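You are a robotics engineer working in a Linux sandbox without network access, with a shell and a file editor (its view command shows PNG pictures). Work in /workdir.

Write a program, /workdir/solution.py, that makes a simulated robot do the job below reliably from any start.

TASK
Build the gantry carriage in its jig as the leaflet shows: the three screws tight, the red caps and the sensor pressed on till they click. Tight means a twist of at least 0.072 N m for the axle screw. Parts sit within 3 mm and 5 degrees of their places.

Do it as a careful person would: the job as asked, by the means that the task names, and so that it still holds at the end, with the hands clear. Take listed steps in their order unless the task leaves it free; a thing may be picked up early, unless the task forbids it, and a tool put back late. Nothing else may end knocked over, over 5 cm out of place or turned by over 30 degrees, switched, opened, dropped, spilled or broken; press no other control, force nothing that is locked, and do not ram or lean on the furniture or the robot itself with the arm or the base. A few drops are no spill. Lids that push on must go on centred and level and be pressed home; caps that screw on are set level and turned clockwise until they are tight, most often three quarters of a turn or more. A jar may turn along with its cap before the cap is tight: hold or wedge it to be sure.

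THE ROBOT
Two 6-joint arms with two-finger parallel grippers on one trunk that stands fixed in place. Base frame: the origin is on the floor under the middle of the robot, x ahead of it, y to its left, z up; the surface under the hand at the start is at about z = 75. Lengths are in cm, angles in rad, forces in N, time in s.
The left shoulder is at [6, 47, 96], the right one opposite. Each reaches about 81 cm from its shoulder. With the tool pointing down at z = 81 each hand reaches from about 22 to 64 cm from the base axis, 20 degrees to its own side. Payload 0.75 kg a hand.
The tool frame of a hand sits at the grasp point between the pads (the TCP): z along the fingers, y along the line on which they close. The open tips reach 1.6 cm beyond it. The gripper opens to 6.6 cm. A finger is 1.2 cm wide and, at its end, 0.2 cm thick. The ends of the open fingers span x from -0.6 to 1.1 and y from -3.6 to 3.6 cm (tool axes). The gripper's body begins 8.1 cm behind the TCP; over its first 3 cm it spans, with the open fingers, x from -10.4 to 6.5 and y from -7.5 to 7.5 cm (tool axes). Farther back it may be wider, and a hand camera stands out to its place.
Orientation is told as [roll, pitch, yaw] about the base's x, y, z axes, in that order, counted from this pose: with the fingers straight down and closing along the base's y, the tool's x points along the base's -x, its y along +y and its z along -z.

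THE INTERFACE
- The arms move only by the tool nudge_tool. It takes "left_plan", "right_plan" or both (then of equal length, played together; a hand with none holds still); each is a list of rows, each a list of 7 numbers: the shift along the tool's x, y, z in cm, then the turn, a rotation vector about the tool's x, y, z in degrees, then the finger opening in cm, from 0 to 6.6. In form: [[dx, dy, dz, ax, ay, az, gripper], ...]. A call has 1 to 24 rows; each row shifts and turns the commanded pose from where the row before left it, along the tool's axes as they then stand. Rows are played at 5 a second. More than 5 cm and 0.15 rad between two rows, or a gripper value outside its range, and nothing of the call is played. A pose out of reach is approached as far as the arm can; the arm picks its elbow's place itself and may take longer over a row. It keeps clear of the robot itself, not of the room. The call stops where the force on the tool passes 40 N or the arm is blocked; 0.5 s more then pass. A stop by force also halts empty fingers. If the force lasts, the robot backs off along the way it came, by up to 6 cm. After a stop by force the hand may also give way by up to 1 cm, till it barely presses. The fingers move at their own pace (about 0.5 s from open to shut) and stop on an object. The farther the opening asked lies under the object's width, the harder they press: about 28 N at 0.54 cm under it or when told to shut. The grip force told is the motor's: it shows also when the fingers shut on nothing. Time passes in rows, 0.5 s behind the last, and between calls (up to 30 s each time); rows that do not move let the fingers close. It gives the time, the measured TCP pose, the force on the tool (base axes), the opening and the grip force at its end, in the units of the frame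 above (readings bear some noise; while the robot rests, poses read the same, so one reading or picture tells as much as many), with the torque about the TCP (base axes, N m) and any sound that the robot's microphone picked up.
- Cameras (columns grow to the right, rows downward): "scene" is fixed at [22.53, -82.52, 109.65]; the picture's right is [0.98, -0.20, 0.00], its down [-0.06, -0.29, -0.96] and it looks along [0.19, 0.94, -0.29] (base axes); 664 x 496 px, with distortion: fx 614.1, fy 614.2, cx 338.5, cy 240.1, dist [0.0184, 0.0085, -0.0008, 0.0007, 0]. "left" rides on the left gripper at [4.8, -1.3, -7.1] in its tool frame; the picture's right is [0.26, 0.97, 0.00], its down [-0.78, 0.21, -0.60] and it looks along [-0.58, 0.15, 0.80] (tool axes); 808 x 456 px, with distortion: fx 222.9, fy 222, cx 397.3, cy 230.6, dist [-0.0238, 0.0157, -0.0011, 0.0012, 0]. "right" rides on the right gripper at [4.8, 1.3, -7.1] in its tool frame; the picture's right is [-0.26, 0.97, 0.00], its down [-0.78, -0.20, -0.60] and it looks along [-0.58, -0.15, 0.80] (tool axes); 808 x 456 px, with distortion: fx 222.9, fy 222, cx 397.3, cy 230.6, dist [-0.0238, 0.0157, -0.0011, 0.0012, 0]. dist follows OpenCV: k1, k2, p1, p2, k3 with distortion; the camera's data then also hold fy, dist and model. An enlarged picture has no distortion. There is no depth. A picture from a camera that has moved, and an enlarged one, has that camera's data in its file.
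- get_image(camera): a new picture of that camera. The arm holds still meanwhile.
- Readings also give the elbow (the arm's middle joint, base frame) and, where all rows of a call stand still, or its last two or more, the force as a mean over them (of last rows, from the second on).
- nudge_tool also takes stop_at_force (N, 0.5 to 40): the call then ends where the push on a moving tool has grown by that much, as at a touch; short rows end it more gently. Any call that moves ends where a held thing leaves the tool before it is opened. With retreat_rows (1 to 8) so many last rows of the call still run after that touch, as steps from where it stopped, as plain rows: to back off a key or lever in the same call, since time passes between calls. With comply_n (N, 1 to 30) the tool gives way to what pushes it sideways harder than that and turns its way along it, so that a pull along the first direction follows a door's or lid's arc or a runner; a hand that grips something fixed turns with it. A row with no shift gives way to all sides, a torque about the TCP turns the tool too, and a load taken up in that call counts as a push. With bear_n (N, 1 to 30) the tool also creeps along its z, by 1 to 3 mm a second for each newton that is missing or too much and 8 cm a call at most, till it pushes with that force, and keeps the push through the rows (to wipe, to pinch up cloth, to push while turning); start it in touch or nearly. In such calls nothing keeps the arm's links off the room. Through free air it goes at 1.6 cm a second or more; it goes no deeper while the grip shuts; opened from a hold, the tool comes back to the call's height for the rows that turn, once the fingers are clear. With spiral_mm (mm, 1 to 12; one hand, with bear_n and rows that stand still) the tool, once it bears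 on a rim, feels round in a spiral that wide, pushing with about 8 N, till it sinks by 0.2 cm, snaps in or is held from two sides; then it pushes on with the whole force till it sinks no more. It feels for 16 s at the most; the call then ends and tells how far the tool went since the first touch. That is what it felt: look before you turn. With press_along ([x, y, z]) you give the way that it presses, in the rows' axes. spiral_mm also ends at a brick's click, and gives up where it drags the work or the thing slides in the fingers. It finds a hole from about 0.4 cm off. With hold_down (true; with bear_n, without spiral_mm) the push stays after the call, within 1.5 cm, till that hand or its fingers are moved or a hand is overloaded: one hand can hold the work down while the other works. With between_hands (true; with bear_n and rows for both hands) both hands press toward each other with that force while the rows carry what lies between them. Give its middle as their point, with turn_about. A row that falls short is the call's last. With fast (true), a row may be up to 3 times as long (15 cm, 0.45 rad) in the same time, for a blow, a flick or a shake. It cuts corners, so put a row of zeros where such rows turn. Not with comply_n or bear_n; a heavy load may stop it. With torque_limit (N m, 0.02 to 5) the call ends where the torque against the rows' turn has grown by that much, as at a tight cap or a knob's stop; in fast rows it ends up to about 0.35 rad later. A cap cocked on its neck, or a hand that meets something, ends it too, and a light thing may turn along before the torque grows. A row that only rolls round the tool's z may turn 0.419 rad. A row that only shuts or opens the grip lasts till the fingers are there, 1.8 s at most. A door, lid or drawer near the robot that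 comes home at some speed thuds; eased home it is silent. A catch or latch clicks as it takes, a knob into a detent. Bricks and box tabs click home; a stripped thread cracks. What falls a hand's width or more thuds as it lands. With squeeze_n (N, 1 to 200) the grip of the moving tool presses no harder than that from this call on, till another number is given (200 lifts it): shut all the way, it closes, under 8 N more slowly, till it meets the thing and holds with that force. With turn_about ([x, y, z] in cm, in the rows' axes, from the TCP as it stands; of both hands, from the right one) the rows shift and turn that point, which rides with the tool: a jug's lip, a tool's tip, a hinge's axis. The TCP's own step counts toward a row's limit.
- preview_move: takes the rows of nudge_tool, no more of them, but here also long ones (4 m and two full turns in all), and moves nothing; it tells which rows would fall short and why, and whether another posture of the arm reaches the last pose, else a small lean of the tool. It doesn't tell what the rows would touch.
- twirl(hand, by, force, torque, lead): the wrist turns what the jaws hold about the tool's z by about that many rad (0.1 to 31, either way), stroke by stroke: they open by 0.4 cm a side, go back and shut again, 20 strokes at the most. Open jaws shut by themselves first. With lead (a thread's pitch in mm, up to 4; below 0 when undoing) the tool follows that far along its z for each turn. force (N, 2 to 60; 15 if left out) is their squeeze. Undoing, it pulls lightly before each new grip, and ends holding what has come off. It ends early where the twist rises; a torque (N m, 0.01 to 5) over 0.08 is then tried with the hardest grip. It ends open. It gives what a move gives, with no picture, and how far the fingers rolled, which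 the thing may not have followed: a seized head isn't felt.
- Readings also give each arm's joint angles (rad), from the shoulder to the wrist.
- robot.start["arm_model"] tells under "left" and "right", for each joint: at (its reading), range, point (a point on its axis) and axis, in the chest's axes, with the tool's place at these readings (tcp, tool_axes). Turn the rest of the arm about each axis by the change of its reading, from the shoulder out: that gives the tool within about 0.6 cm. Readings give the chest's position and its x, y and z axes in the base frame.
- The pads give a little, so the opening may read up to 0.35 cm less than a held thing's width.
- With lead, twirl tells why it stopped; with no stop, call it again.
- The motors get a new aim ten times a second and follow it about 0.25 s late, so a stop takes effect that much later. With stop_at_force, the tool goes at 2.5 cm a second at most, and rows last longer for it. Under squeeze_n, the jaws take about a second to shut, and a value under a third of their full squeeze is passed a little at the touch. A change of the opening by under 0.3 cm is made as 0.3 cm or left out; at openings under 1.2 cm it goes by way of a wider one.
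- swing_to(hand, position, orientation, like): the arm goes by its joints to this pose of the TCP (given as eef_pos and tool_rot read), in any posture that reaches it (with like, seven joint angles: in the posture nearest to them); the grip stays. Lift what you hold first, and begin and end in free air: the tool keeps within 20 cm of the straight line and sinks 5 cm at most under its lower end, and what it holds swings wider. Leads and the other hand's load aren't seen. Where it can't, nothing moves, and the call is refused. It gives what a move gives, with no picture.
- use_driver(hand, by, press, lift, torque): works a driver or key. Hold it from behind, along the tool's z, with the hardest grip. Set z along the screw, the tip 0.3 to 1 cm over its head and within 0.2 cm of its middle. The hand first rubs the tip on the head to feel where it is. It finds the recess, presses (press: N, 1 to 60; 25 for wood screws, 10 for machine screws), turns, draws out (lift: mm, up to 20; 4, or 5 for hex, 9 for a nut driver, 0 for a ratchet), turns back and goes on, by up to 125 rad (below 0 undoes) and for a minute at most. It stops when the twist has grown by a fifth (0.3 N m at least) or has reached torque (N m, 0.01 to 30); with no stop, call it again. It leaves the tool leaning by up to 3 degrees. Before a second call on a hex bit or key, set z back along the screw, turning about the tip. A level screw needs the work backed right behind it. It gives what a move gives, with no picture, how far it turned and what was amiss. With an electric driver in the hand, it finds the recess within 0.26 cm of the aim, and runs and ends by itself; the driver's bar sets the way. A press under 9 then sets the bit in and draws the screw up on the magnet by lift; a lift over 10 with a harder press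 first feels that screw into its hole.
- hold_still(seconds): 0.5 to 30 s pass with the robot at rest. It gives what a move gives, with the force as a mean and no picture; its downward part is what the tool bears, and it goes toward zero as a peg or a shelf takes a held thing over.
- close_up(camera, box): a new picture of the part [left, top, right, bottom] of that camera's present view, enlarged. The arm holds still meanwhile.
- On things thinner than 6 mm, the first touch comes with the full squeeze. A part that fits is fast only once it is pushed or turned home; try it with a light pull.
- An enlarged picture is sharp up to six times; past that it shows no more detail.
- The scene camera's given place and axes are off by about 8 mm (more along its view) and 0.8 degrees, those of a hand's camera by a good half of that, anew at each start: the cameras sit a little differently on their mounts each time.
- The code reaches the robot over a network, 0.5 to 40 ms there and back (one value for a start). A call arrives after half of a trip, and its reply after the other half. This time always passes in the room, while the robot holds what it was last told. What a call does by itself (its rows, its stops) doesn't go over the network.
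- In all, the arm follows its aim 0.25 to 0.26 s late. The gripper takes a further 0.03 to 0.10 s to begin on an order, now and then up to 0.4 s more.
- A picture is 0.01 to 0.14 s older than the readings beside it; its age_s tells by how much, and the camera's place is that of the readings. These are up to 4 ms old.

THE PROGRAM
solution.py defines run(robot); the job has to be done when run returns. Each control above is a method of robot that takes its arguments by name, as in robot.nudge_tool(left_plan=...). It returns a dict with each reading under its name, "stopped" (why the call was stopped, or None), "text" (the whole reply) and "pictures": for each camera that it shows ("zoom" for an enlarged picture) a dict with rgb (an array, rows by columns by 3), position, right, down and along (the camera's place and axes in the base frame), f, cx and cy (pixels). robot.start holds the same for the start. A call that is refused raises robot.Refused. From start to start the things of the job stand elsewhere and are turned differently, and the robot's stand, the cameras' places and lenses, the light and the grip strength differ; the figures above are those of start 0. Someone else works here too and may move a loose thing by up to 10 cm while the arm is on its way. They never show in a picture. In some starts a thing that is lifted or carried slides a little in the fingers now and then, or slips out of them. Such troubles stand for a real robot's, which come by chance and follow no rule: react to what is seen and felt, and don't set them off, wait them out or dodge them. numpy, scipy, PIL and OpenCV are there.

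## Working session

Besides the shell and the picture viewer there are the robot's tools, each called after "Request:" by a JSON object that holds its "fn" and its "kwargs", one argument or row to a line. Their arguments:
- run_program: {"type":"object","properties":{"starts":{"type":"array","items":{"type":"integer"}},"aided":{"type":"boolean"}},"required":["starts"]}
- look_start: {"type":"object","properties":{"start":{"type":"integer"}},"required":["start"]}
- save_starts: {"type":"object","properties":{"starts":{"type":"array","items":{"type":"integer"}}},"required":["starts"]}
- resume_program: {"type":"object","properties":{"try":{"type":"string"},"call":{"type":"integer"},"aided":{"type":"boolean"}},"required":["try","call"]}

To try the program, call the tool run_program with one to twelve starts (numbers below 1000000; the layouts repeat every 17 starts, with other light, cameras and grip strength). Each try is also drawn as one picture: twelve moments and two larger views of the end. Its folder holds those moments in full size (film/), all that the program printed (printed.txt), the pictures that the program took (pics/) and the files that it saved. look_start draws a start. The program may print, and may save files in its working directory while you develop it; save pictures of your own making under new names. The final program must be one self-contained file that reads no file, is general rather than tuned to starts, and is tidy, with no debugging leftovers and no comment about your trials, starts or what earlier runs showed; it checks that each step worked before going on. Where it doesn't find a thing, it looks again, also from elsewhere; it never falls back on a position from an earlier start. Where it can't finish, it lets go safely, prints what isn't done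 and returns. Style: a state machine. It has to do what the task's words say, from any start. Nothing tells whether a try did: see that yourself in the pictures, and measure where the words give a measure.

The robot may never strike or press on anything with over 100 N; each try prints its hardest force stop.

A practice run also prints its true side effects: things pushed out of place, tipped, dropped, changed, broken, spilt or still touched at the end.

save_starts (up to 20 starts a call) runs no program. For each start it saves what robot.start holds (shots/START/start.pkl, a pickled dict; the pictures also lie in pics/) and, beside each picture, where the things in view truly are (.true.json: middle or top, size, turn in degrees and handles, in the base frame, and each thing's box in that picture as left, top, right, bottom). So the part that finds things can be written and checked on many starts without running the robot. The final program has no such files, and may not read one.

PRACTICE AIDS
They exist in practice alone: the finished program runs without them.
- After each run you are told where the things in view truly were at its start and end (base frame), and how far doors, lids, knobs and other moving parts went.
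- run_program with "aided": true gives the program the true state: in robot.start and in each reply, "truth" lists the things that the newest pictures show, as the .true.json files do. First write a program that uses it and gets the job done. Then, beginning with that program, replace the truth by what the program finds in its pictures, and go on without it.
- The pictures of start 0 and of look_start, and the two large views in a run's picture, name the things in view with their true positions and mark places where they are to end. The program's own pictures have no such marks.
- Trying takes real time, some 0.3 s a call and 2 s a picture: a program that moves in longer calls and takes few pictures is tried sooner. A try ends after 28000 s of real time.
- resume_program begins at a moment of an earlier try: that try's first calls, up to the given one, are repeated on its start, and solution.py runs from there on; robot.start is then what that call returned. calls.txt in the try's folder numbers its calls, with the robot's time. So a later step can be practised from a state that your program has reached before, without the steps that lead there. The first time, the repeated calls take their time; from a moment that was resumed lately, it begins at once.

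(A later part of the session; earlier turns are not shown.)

View /workdir/v/sc0.png

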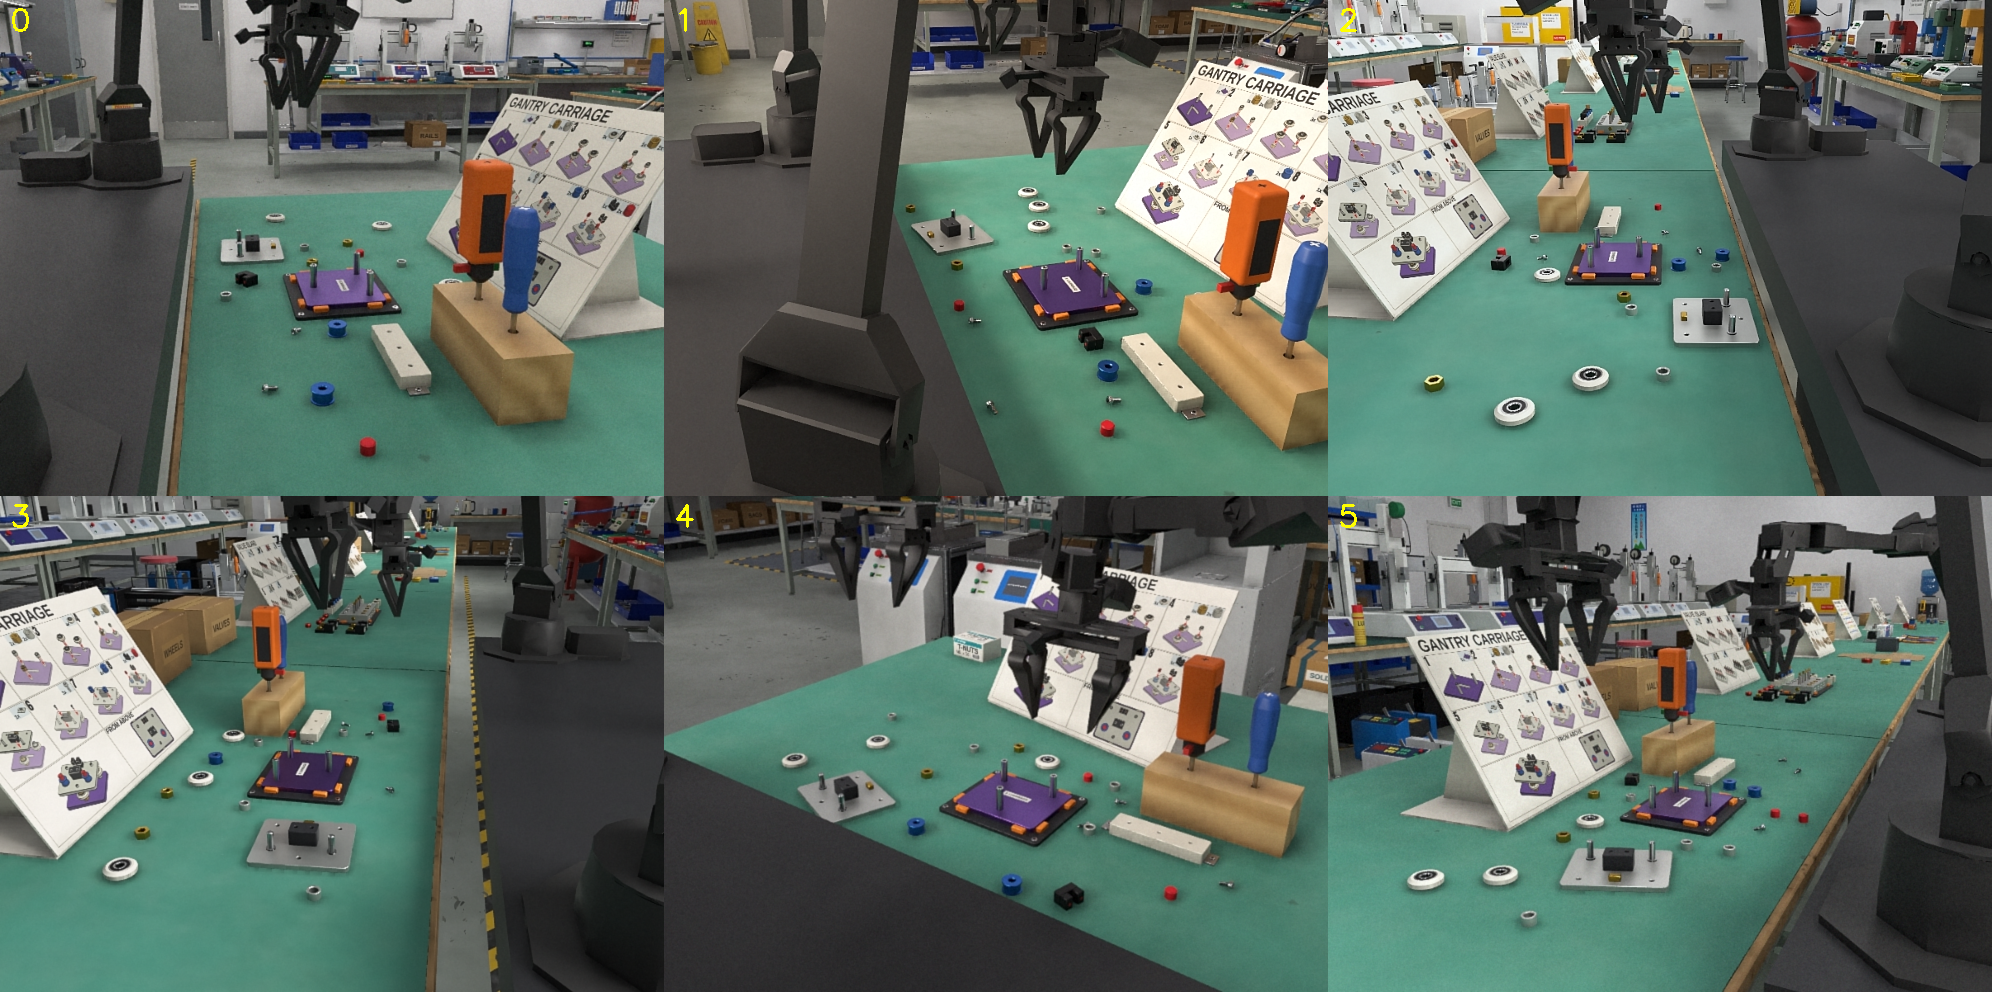

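```bash
cd /workdir; python3 -c "
import cv2,numpy as np
d='runs/003_start0/'
ims=[cv2.imread(d+f'a{i}.png')[::-1,::-1] for i in range(1,7)]
cv2.imwrite('v/leaf.png',np.vstack([np.hstack(ims[:2]),np.hstack(ims[2:4]),np.hstack(ims[4:6])]))
ims=[cv2.imread(d+f'a{i}.png') for i in range(7,11)]
cv2.imwrite('v/leaf2.png',np.vstack([np.hstack(ims[:2]),np.hstack(ims[2:4])]))
"
```

```text
(no output)
```

View /workdir/v/leaf.png

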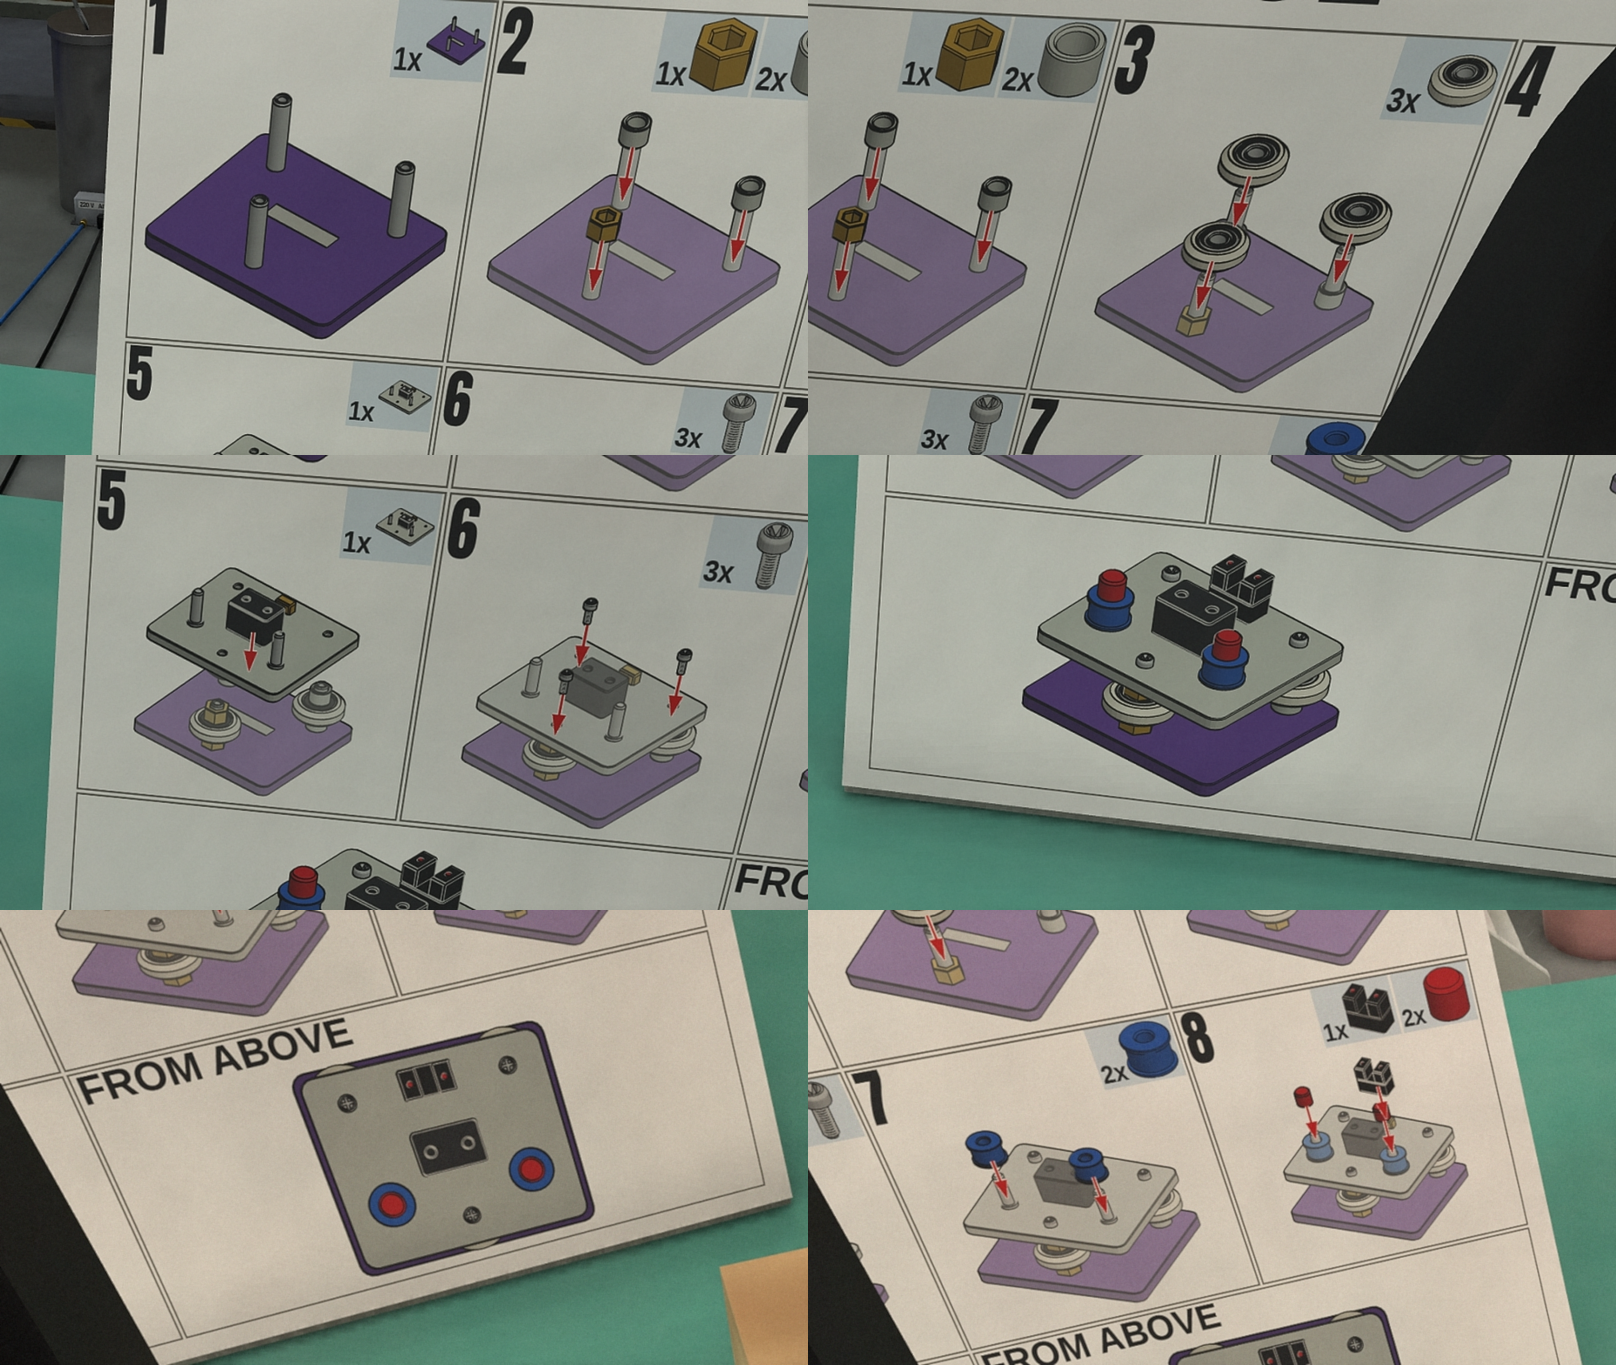

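View /workdir/v/leaf2.png

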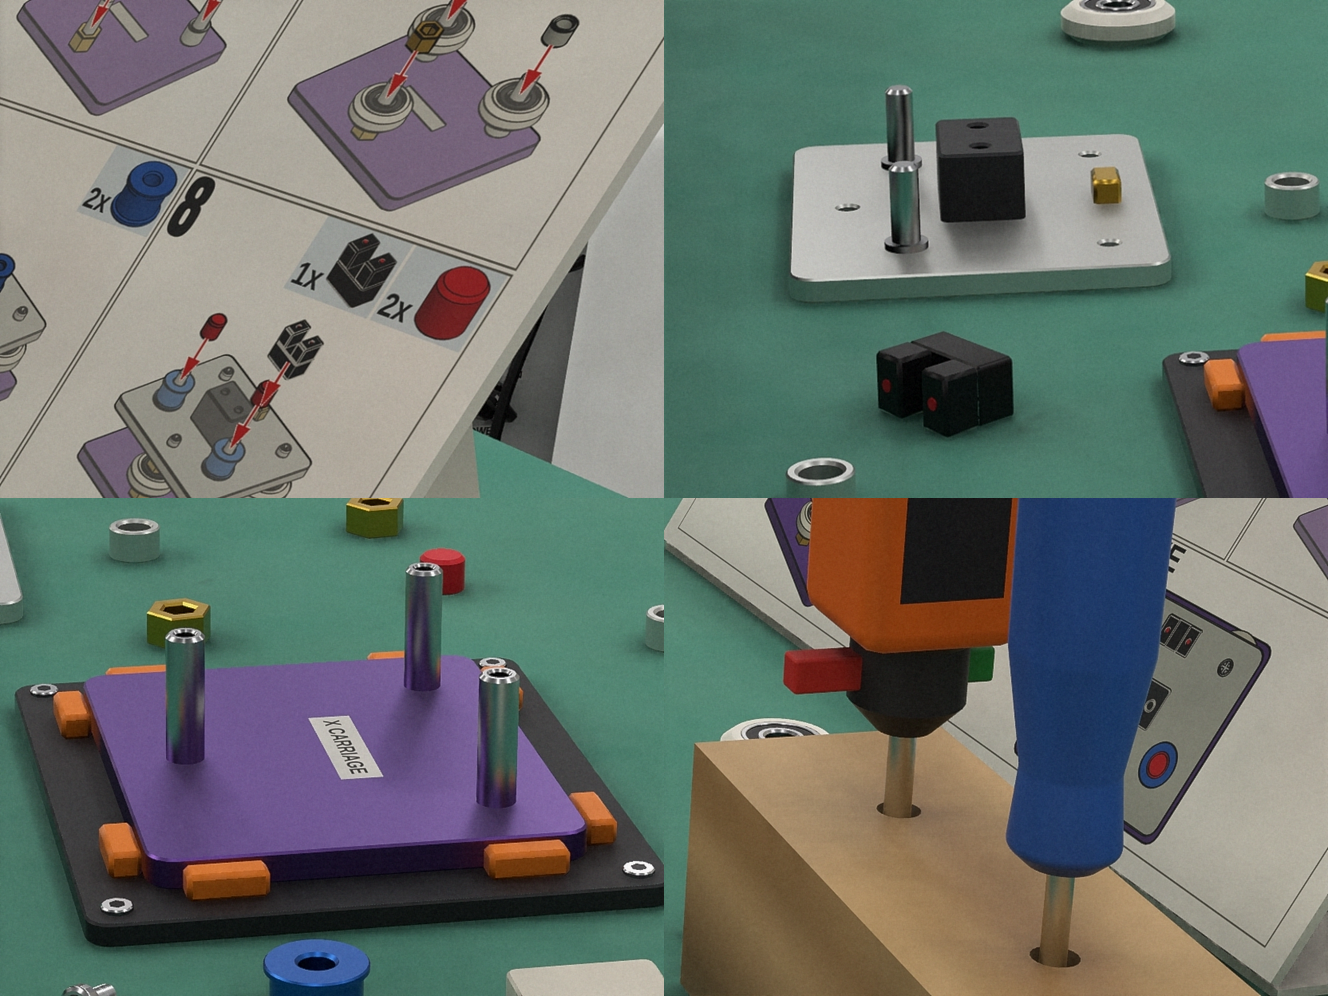

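```bash
cd /workdir; python3 -c "
import json,pickle,numpy as np,collections
allp=collections.defaultdict(list)
for i in range(17):
    seen={}
    for c in ['scene','left','right']:
        for t in json.load(open(f'shots/{i}/pics/000_{c}.true.json'))['things']:
            seen[(t['name'],tuple(t['centre']))]=t
    d=pickle.load(open(f'shots/{i}/start.pkl','rb'))
    print(i,len(seen),d['left_eef_pos'],d['right_eef_pos'],d['pictures']['scene']['position'], d['pictures']['left']['f'],d['pictures']['left']['rgb'].shape,d['pictures']['scene']['f'], d['chest position'], d['arm_model']['left']['point'][1])
    for k,t in seen.items(): allp[t['name']].append(t)
for n,l in allp.items():
    c=np.array([t['centre'] for t in l])
    print(n,len(l),c.min(0),c.max(0),set(tuple(t['size']) for t in l),set(t['tilt'] for t in l))
print([ (t['centre'][:2],t['yaw']) for t in allp['tool plate']])
"
```

```text
0 16 [32.88, 13.03, 101.99] [33.02, -12.52, 104.47] [ 22.53 -82.52 109.65] 222.9 (456, 808, 3) 614.1 [0.01, 0.01, 96.01] [6.0, 47.0, 0.0]
1 16 [35.5, 22.06, 106.48] [33.47, -10.84, 98.5] [  6.23 -76.1  120.23] 222.9 (456, 808, 3) 626.0 [-0.0, -0.02, 95.99] [6.0, 47.0, 0.0]
2 16 [36.0, 21.28, 103.08] [33.49, -10.97, 99.32] [ 30.87  90.77 112.1 ] 222.9 (456, 808, 3) 602.7 [0.0, -0.02, 95.99] [6.0, 47.0, 0.0]
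3 16 [36.98, 25.38, 107.19] [32.98, -12.42, 99.5] [ 24.41  87.96 116.6 ] 222.9 (456, 808, 3) 594.8 [0.0, 0.0, 96.0] [6.0, 47.0, 0.0]
4 16 [31.39, 16.49, 106.75] [34.39, -7.28, 96.19] [-26.76 -41.69 125.  ] 222.9 (456, 808, 3) 678.7 [0.01, 0.01, 95.98] [6.0, 47.0, 0.0]
5 16 [45.49, 39.3, 101.5] [34.97, -2.98, 96.06] [  8.31  96.42 107.42] 222.9 (456, 808, 3) 636.7 [-0.02, 0.02, 96.01] [6.0, 47.0, 0.0]
6 16 [32.53, 13.87, 99.83] [32.99, -12.51, 100.89] [ 21.99  82.56 116.51] 222.9 (456, 808, 3) 643.7 [-0.0, -0.01, 96.01] [6.0, 47.0, 0.0]
7 16 [47.84, 34.58, 99.3] [35.01, -2.87, 98.41] [ 20.65 -81.67 111.77] 222.9 (456, 808, 3) 678.7 [-0.0, 0.0, 96.0] [6.0, 47.0, 0.0]
8 16 [33.81, 10.32, 103.35] [35.01, -22.77, 107.36] [ 12.42  78.42 122.27] 222.9 (456, 808, 3) 632.1 [0.0, 0.0, 96.01] [6.0, 47.0, 0.0]
9 16 [33.86, 9.83, 102.09] [32.55, -13.66, 98.6] [  9.75  67.58 123.11] 222.9 (456, 808, 3) 654.5 [-0.01, -0.01, 96.0] [6.0, 47.0, 0.0]
10 16 [28.68, 3.53, 104.03] [39.84, -29.87, 101.79] [ 27.83  74.08 111.27] 222.9 (456, 808, 3) 603.2 [-0.0, 0.01, 95.98] [6.0, 47.0, 0.0]
11 16 [33.93, 30.71, 104.68] [35.08, -0.16, 96.04] [  7.13  83.63 126.4 ] 222.9 (456, 808, 3) 678.7 [-0.01, 0.01, 95.99] [6.0, 47.0, 0.0]
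12 16 [33.2, 11.97, 100.1] [37.8, -17.62, 100.19] [ 29.8   80.08 117.64] 222.9 (456, 808, 3) 671.7 [0.01, -0.02, 95.99] [6.0, 47.0, 0.0]
13 16 [25.97, 12.89, 109.02] [27.73, -7.94, 106.55] [ 15.65 -85.29 111.67] 222.9 (456, 808, 3) 651.6 [-0.02, 0.0, 96.01] [6.0, 47.0, 0.0]
14 16 [26.31, 12.15, 108.27] [33.29, -11.77, 102.15] [  8.38  81.32 125.61] 222.9 (456, 808, 3) 626.2 [-0.0, 0.01, 95.99] [6.0, 47.0, 0.0]
15 16 [27.12, 10.17, 107.99] [32.85, -12.95, 100.8] [ 13.   -87.46 118.71] 222.9 (456, 808, 3) 603.1 [0.0, 0.0, 96.02] [6.0, 47.0, 0.0]
16 16 [41.85, 38.44, 104.52] [28.76, -0.81, 103.36] [ 21.35  91.55 105.97] 222.9 (456, 808, 3) 668.4 [0.0, 0.0, 95.99] [6.0, 47.0, 0.0]
round spacer 68 [ 23.5 -21.4  75.5] [64.5 48.4 75.5] {(1.6, 1.6, 1.0)} {0}
hexagon spacer 34 [ 22.7 -16.2  75.5] [66.  35.9 75.5] {(2.0, 1.7, 1.0)} {0}
guide wheel 51 [ 26.5 -10.8  75.5] [62.4 46.2 75.5] {(3.9, 3.9, 1.1)} {0}
tool plate 17 [25.4  9.9 76.6] [43.2 39.7 76.6] {(12.4, 10.4, 3.1)} {0}
belt idler 34 [ 22.4 -47.1  75.7] [60.7 27.4 75.7] {(2.4, 2.4, 1.4)} {0}
axle screw 51 [ 22.2 -41.4  75.3] [62.8 13.7 75.7] {(0.9, 0.9, 1.6)} {115, 77, 78}
idler cap 17 [ 21.3 -39.4  75.5] [59.1 20.8 75.5] {(1.4, 1.4, 1.1)} {0}
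[([28.4, 22.1], -91.0), ([28.1, 19.3], 100.0), ([25.4, 20.8], -90.0), ([40.2, 25.1], -176.0), ([32.4, 27.2], -111.0), ([43.2, 33.9], 22.0), ([36.4, 17.3], 60.0), ([35.1, 22.2], -98.0), ([38.1, 24.1], 167.0), ([30.9, 15.0], 49.0), ([29.6, 9.9], -99.0), ([36.8, 39.7], -137.0), ([27.5, 14.7], -89.0), ([31.7, 14.9], -92.0), ([28.8, 21.3], -101.0), ([28.2, 17.9], -86.0), ([30.7, 24.7], -91.0)]
```

View /workdir/v/sc1.png

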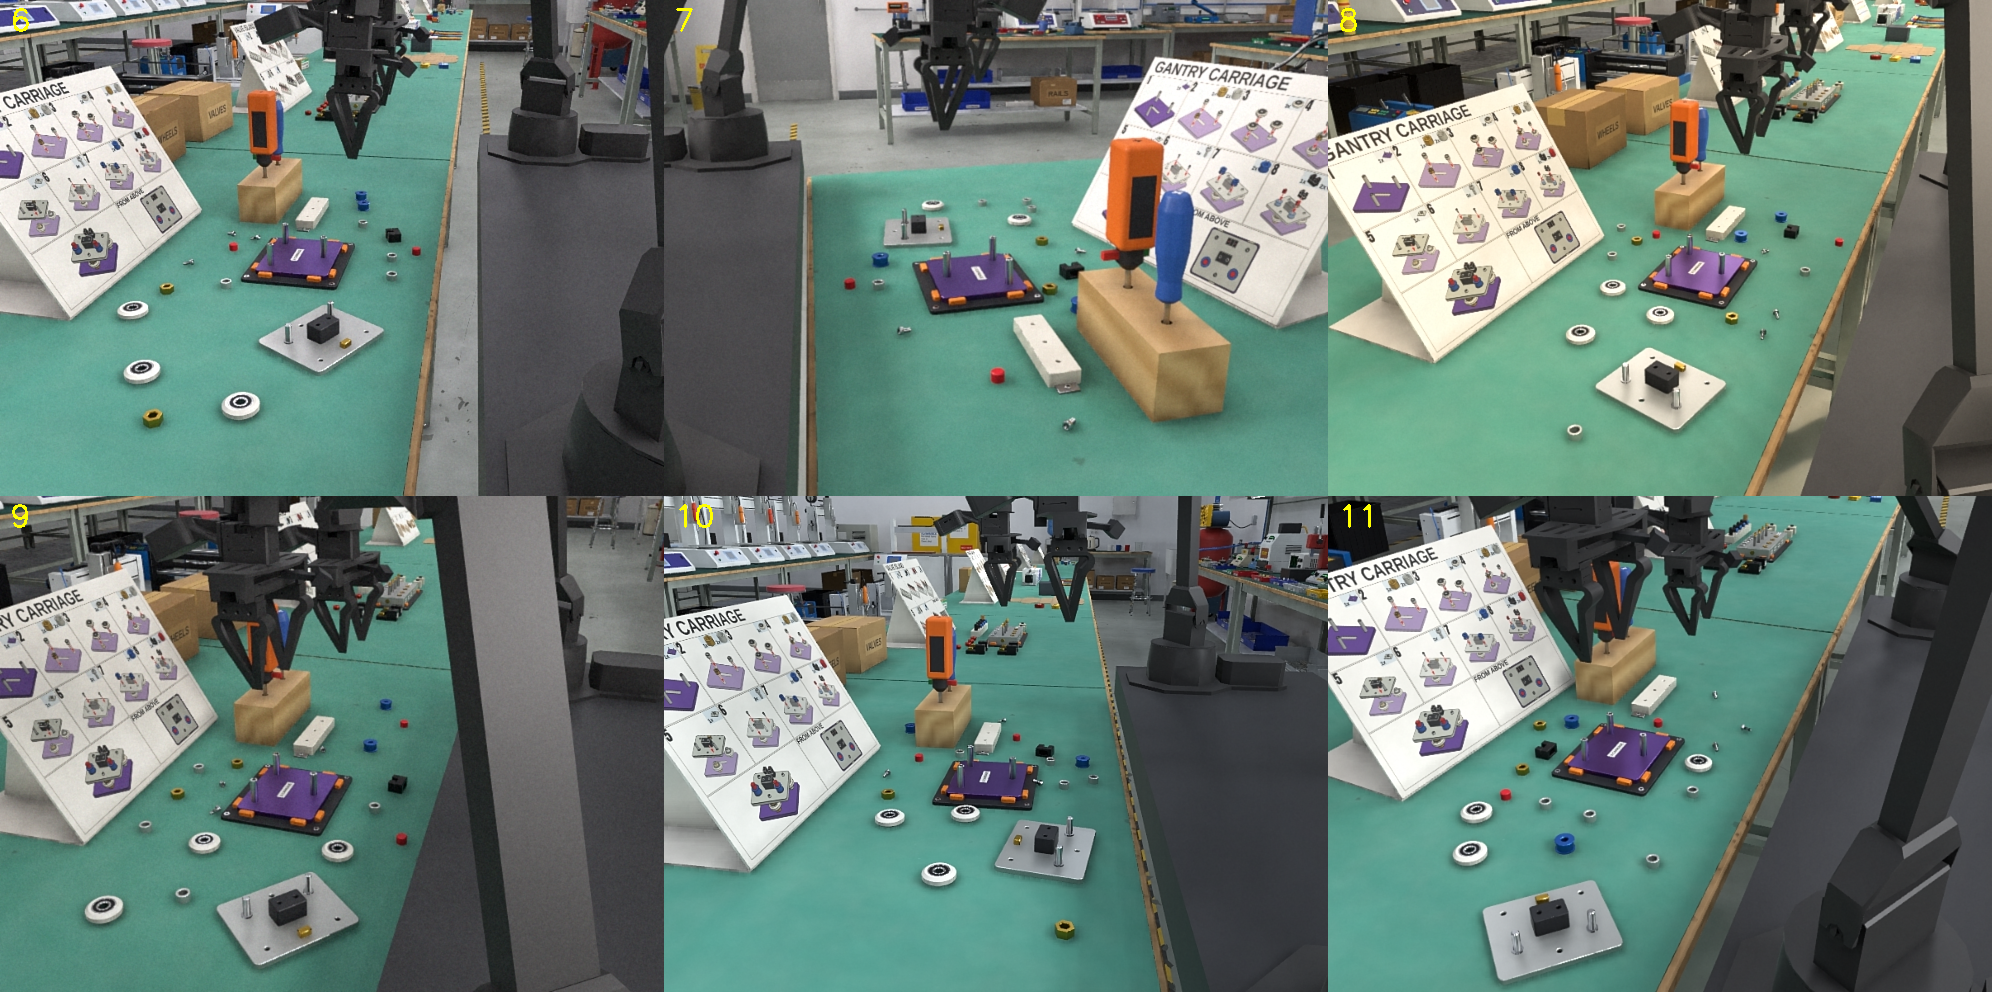

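View /workdir/v/sc2.png

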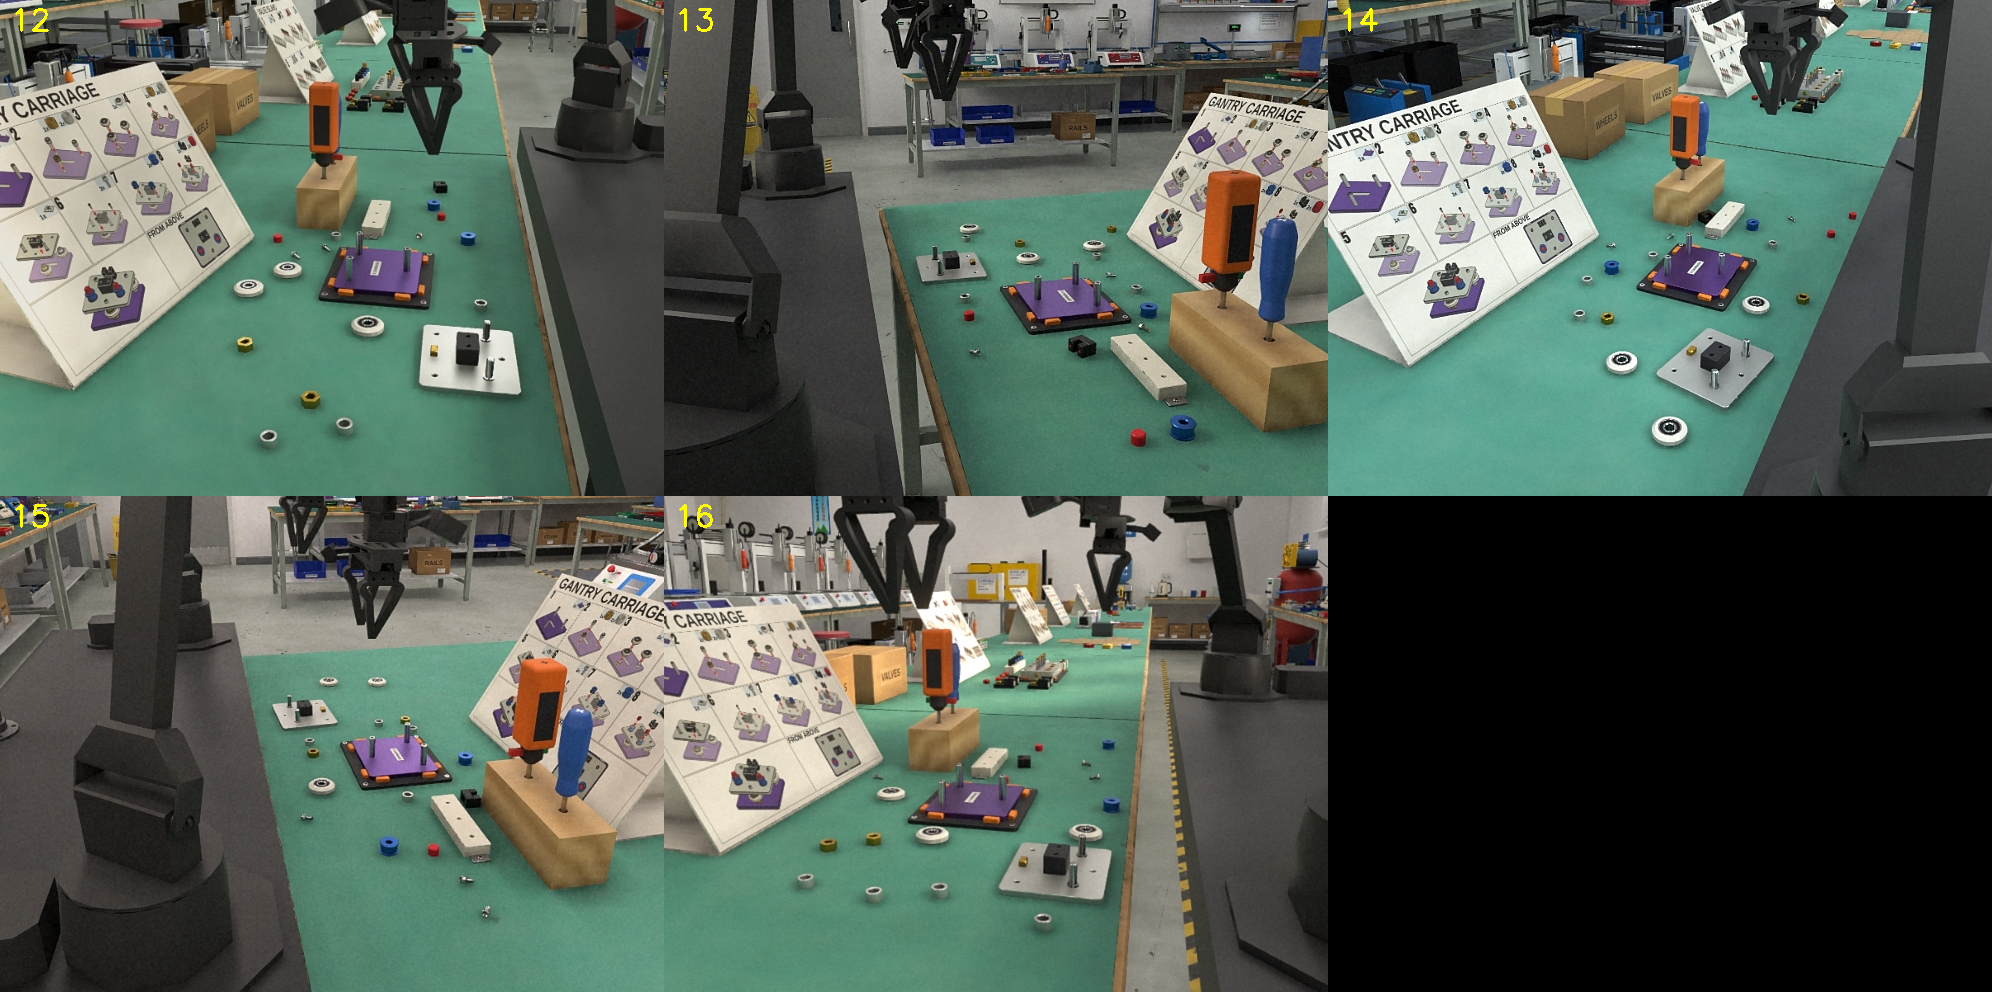

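```bash
cd /workdir; mkdir -p dev; cat > dev/topdown.py <<'EOF'
import json,pickle,numpy as np,cv2
def proj(p,P):
    R=np.array([p['right'],p['down'],p['along']]); q=(P-np.array(p['position']))@R.T
    x=q[...,0]/q[...,2]; y=q[...,1]/q[...,2]
    if 'dist' in p:
        k1,k2,p1,p2,k3=p['dist']; r2=x*x+y*y; g=1+k1*r2+k2*r2*r2
        x,y=x*g+2*p1*x*y+p2*(r2+2*x*x), y*g+p1*(r2+2*y*y)+2*p2*x*y
    return p['f']*x+p['cx'], p.get('fy',p['f'])*y+p['cy'], q[...,2]
S=6
ims=[]
for i in range(17):
    d=pickle.load(open(f'shots/{i}/start.pkl','rb'))
    X,Y=np.meshgrid(np.arange(80,10,-1/S),np.arange(55,-55,-1/S),indexing='ij')
    P=np.stack([X,Y,np.full_like(X,75.0)],-1)
    p=d['pictures']['scene']
    u,v,z=proj(p,P)
    im=cv2.remap(p['rgb'][:,:,::-1].copy(),u.astype('f4'),v.astype('f4'),cv2.INTER_LINEAR)
    for t in json.load(open(f'shots/{i}/pics/000_scene.true.json'))['things']:
        c=(int((55-t['centre'][1])*S),int((80-t['centre'][0])*S))
        cv2.circle(im,c,3,(0,255,255),-1); cv2.putText(im,t['name'].split()[0][0]+t['name'].split()[1][0],(c[0]+4,c[1]),0,.4,(0,255,255),1)
    for x in range(20,80,10): cv2.putText(im,str(x),(0,(80-x)*S),0,.4,(255,255,255),1)
    for y in range(-50,60,10): cv2.putText(im,str(y),((55-y)*S,415),0,.4,(255,255,255),1)
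    cv2.putText(im,str(i),(30,30),0,1,(0,255,255),2)
    ims.append(im)
ims.append(np.zeros_like(im))
cv2.imwrite('v/td0.png',np.vstack([np.hstack(ims[k:k+3]) for k in (0,3,6)]))
cv2.imwrite('v/td1.png',np.vstack([np.hstack(ims[k:k+3]) for k in (9,12,15)]))
EOF
python3 dev/topdown.py
```

```text
(no output)
```

View /workdir/v/td0.png

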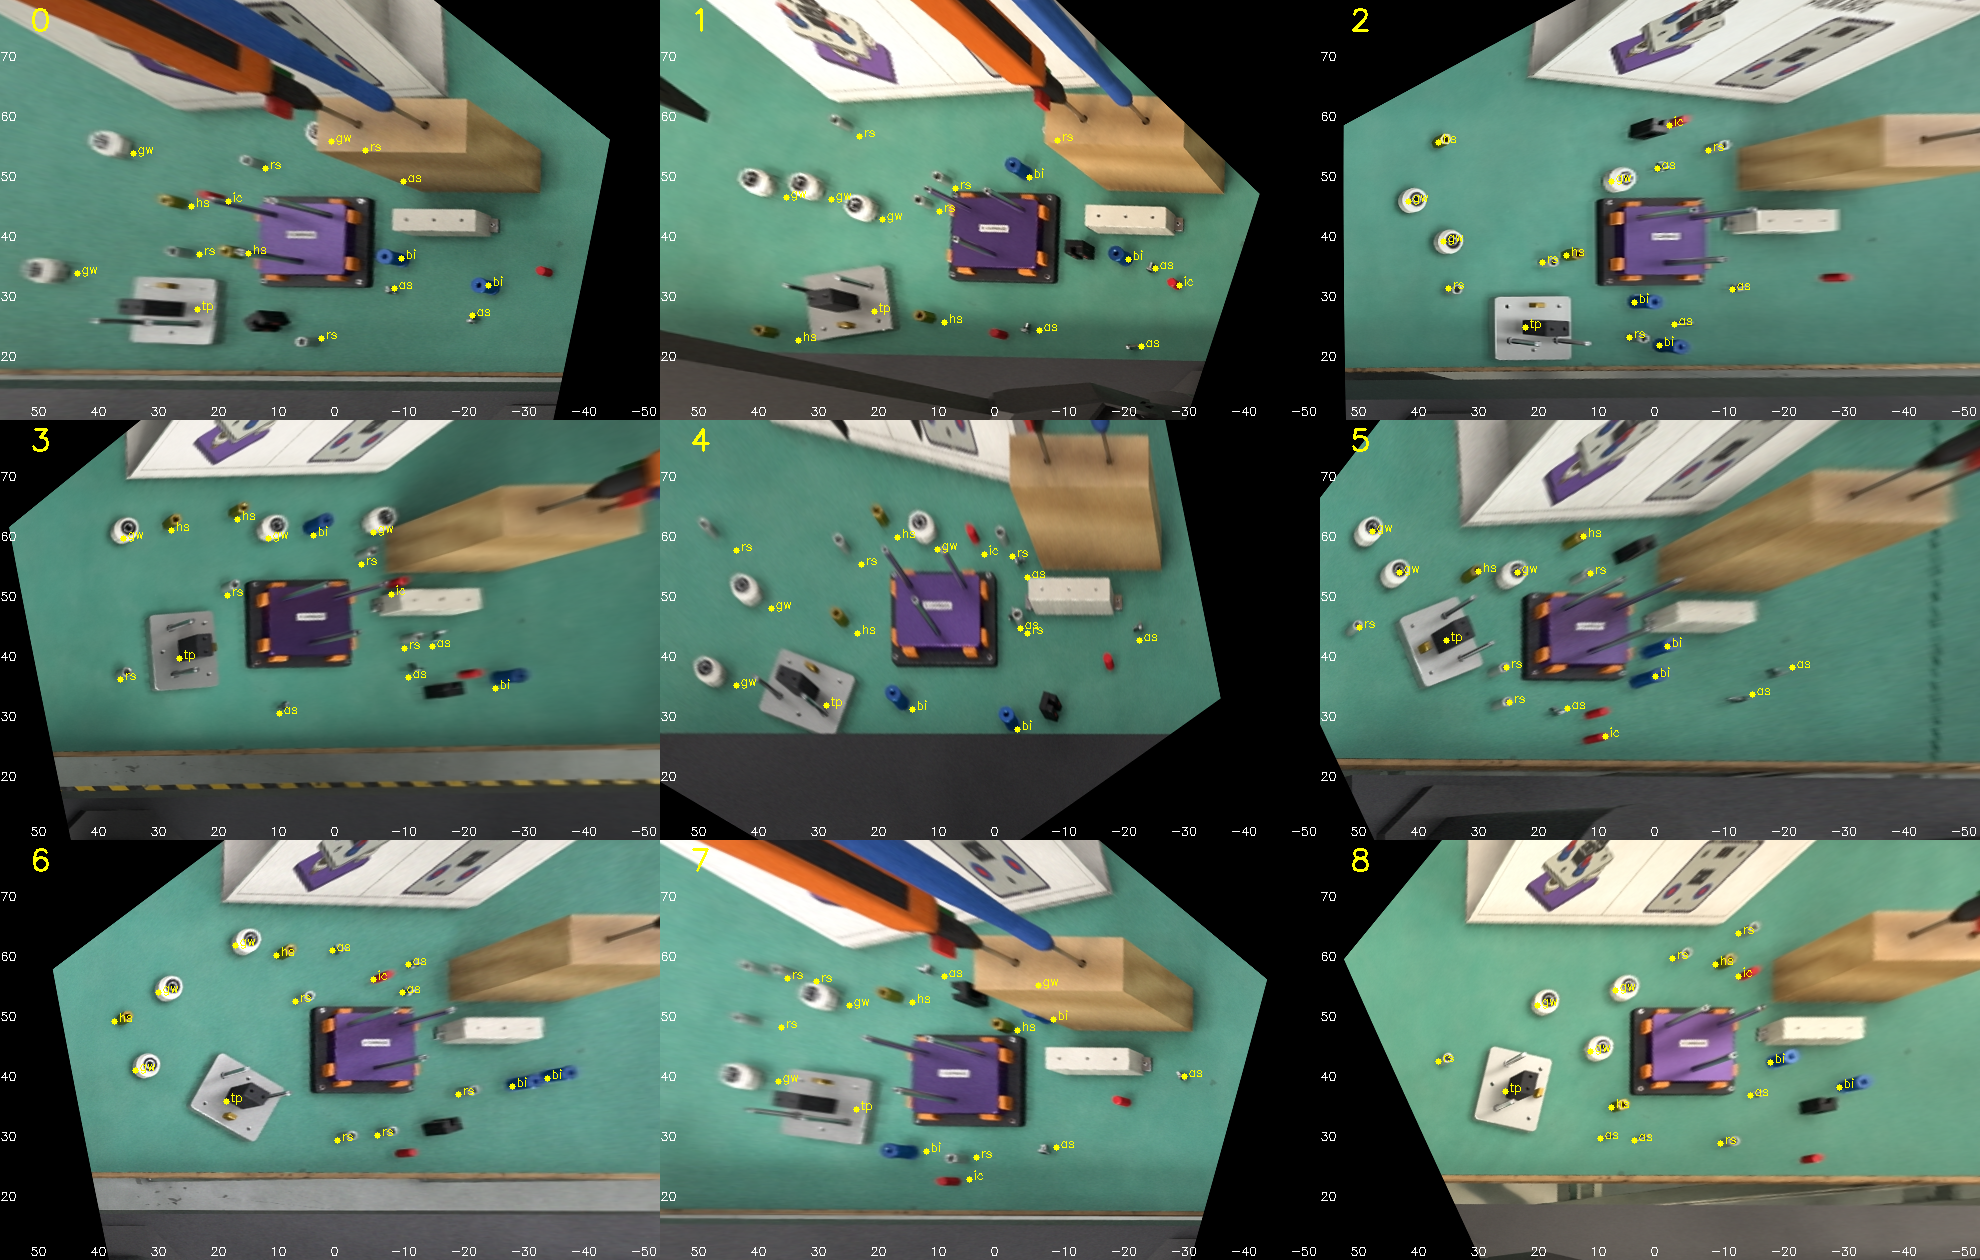

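View /workdir/v/td1.png

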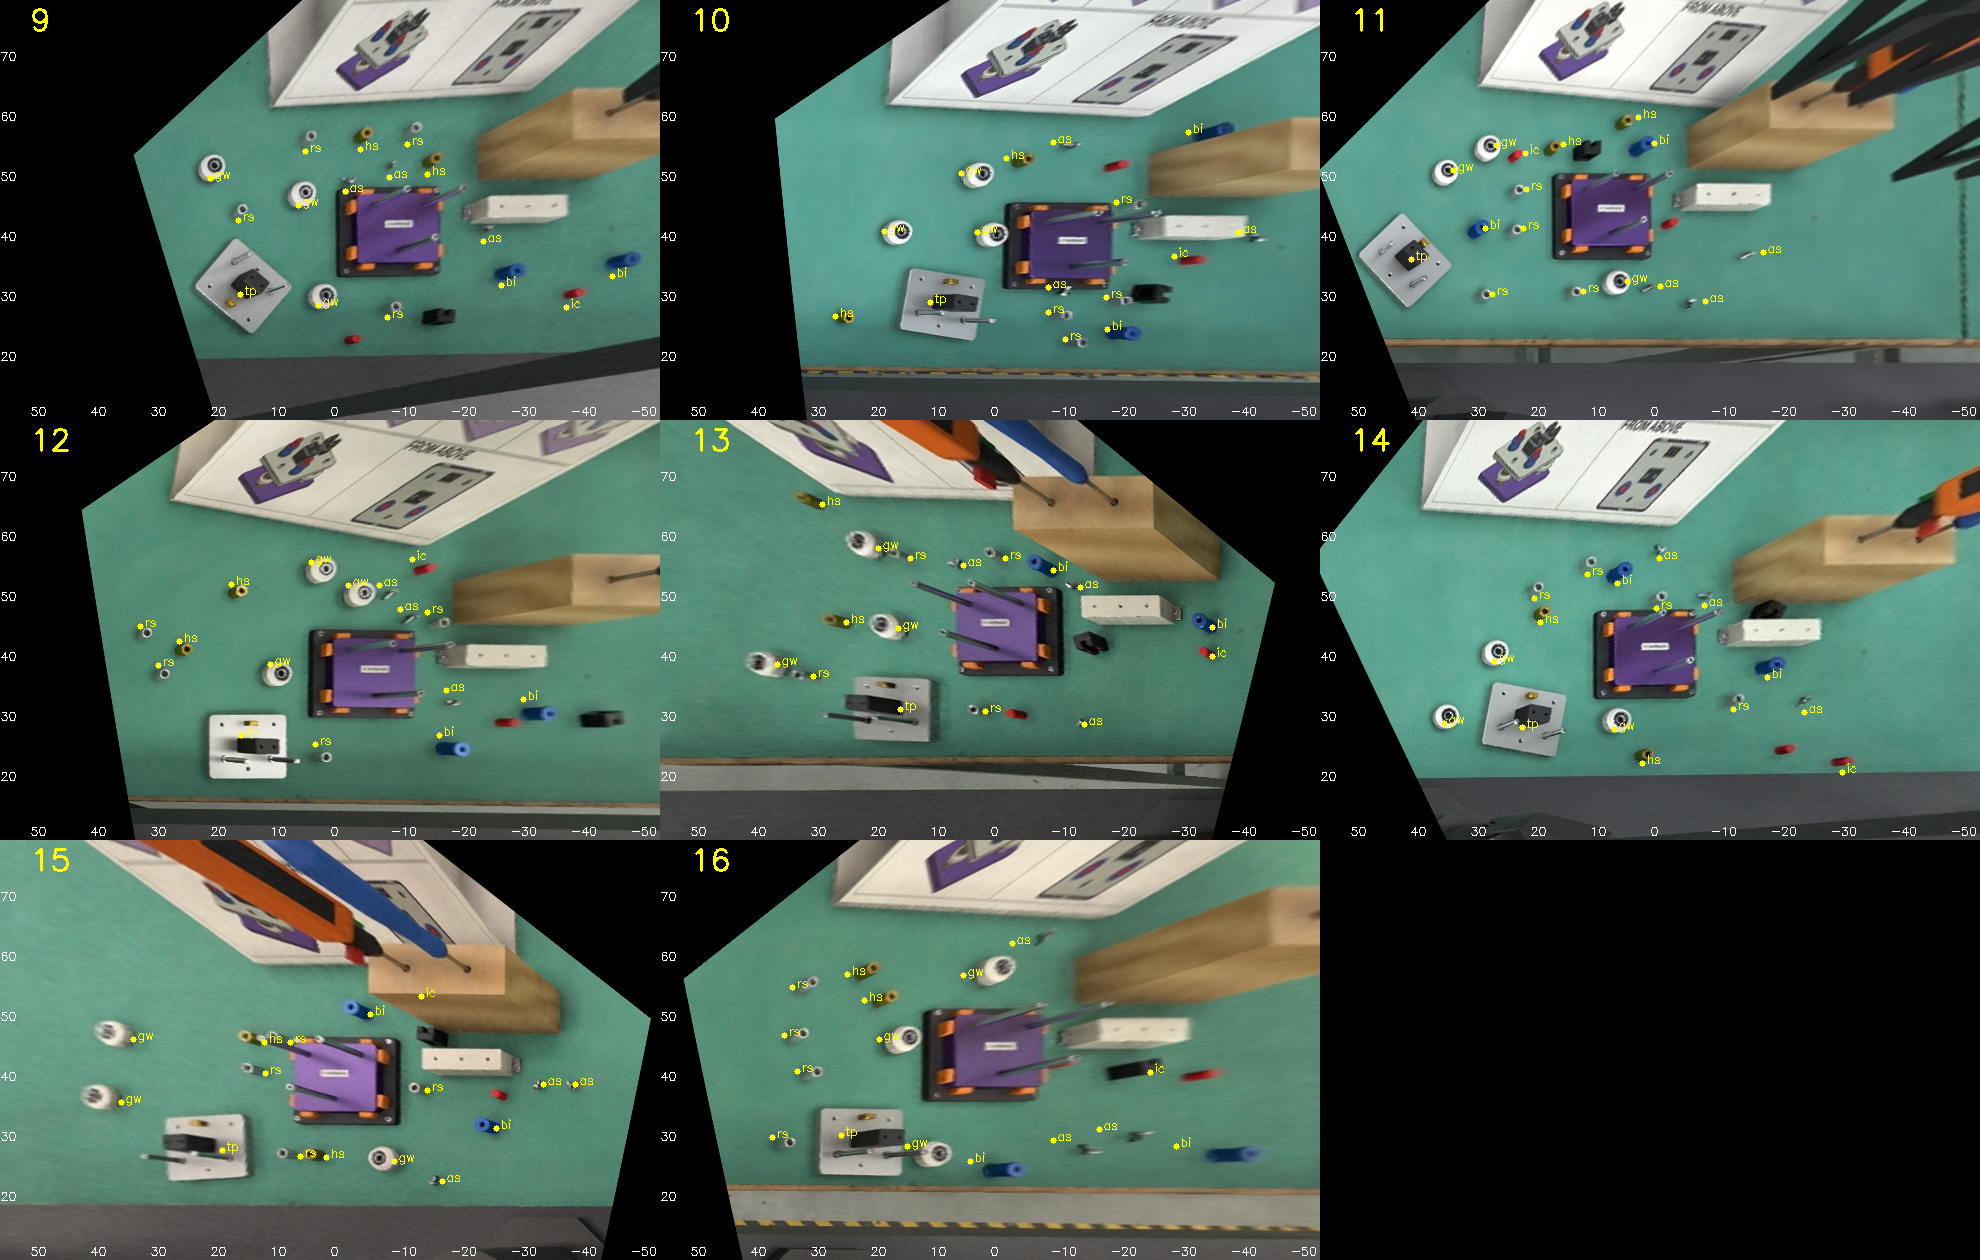

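```bash
cd /workdir; cat > solution.py <<'EOF'
import numpy as np, cv2, time, pickle, os, sys
from scipy.spatial.transform import Rotation as Rot
R0=np.diag([-1.,1,-1])
def pose(r,h):
    return np.array(r[h+'_eef_pos']), Rot.from_euler('xyz',r[h+'_tool_rot']).as_matrix()@R0
def run(robot):
    print(os.getcwd(), os.listdir('.'), os.path.exists('/workdir/dev'))
    def show(tag,r,t0):
        print(tag,'t',r['time_s'],'real %.2f'%(time.time()-t0),r['left_eef_pos'],r['left_tool_rot'],r['left_contact_force'],r['left_width'],r['left_joint angles'],list(r['pictures']),r['stopped'])
    def n(tag,rows,**k):
        t0=time.time(); r=robot.nudge_tool(left_plan=rows,**k); show(tag,r,t0); return r
    r=n('zero',[[0,0,0,0,0,0,6.6]])
    print(r['text'])
    r=n('zero',[[0,0,0,0,0,0,6.6]])
    r=n('down10',[[0,0,2,0,0,0,6.6]]*5)
    r=n('zero',[[0,0,0,0,0,0,6.6]])
    r=n('zero',[[0,0,0,0,0,0,6.6]])
    for i in range(8): r=n('x.1',[[0.1,0,0,0,0,0,6.6]])
    for i in range(8): r=n('x-.1',[[-0.1,0,0,0,0,0,6.6]])
    for i in range(8): r=n('y.1',[[0,0.1,0,0,0,0,6.6]])
    for i in range(8): r=n('y-.1',[[0,-0.1,0,0,0,0,6.6]])
    for i in range(8): r=n('z.1',[[0,0,0.1,0,0,0,6.6]])
    for i in range(8): r=n('z-.1',[[0,0,-0.1,0,0,0,6.6]])
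    for i in range(6): r=n('ax1',[[0,0,0,1,0,0,6.6]])
    for i in range(6): r=n('ax-1',[[0,0,0,-1,0,0,6.6]])
    for i in range(6): r=n('az1',[[0,0,0,0,0,1,6.6]])
    for i in range(6): r=n('az-1',[[0,0,0,0,0,-1,6.6]])
    t0=time.time(); r=robot.hold_still(seconds=3); show('hold',r,t0)
    t0=time.time(); r=robot.get_image(camera='left'); print(time.time()-t0, r.keys(), r['text'])
    t0=time.time(); r=robot.preview_move(left_plan=[[0,0,10,0,0,0,6.6]]); print(time.time()-t0, r.keys(), r['text'])
    t0=time.time(); r=robot.preview_move(left_plan=[[-70,0,10,0,0,0,6.6]]); print(time.time()-t0, r.keys(), r['text'])
    for w in (4,2,0):
        r=n('w',[[0,0,0,0,0,0,w]])
        t0=time.time(); r=robot.close_up(camera='left',box=[200,100,600,456]); print(time.time()-t0)
        cv2.imwrite(f'f{w}.png',r['pictures']['zoom']['rgb'][:,:,::-1])
    r=robot.get_image(camera='left');cv2.imwrite(f'full.png',r['pictures']['left']['rgb'][:,:,::-1])
    r=robot.close_up(camera='scene',box=[220,60,400,240]);cv2.imwrite(f'sc.png',r['pictures']['zoom']['rgb'][:,:,::-1])
EOF
```

```text
(no output)
```

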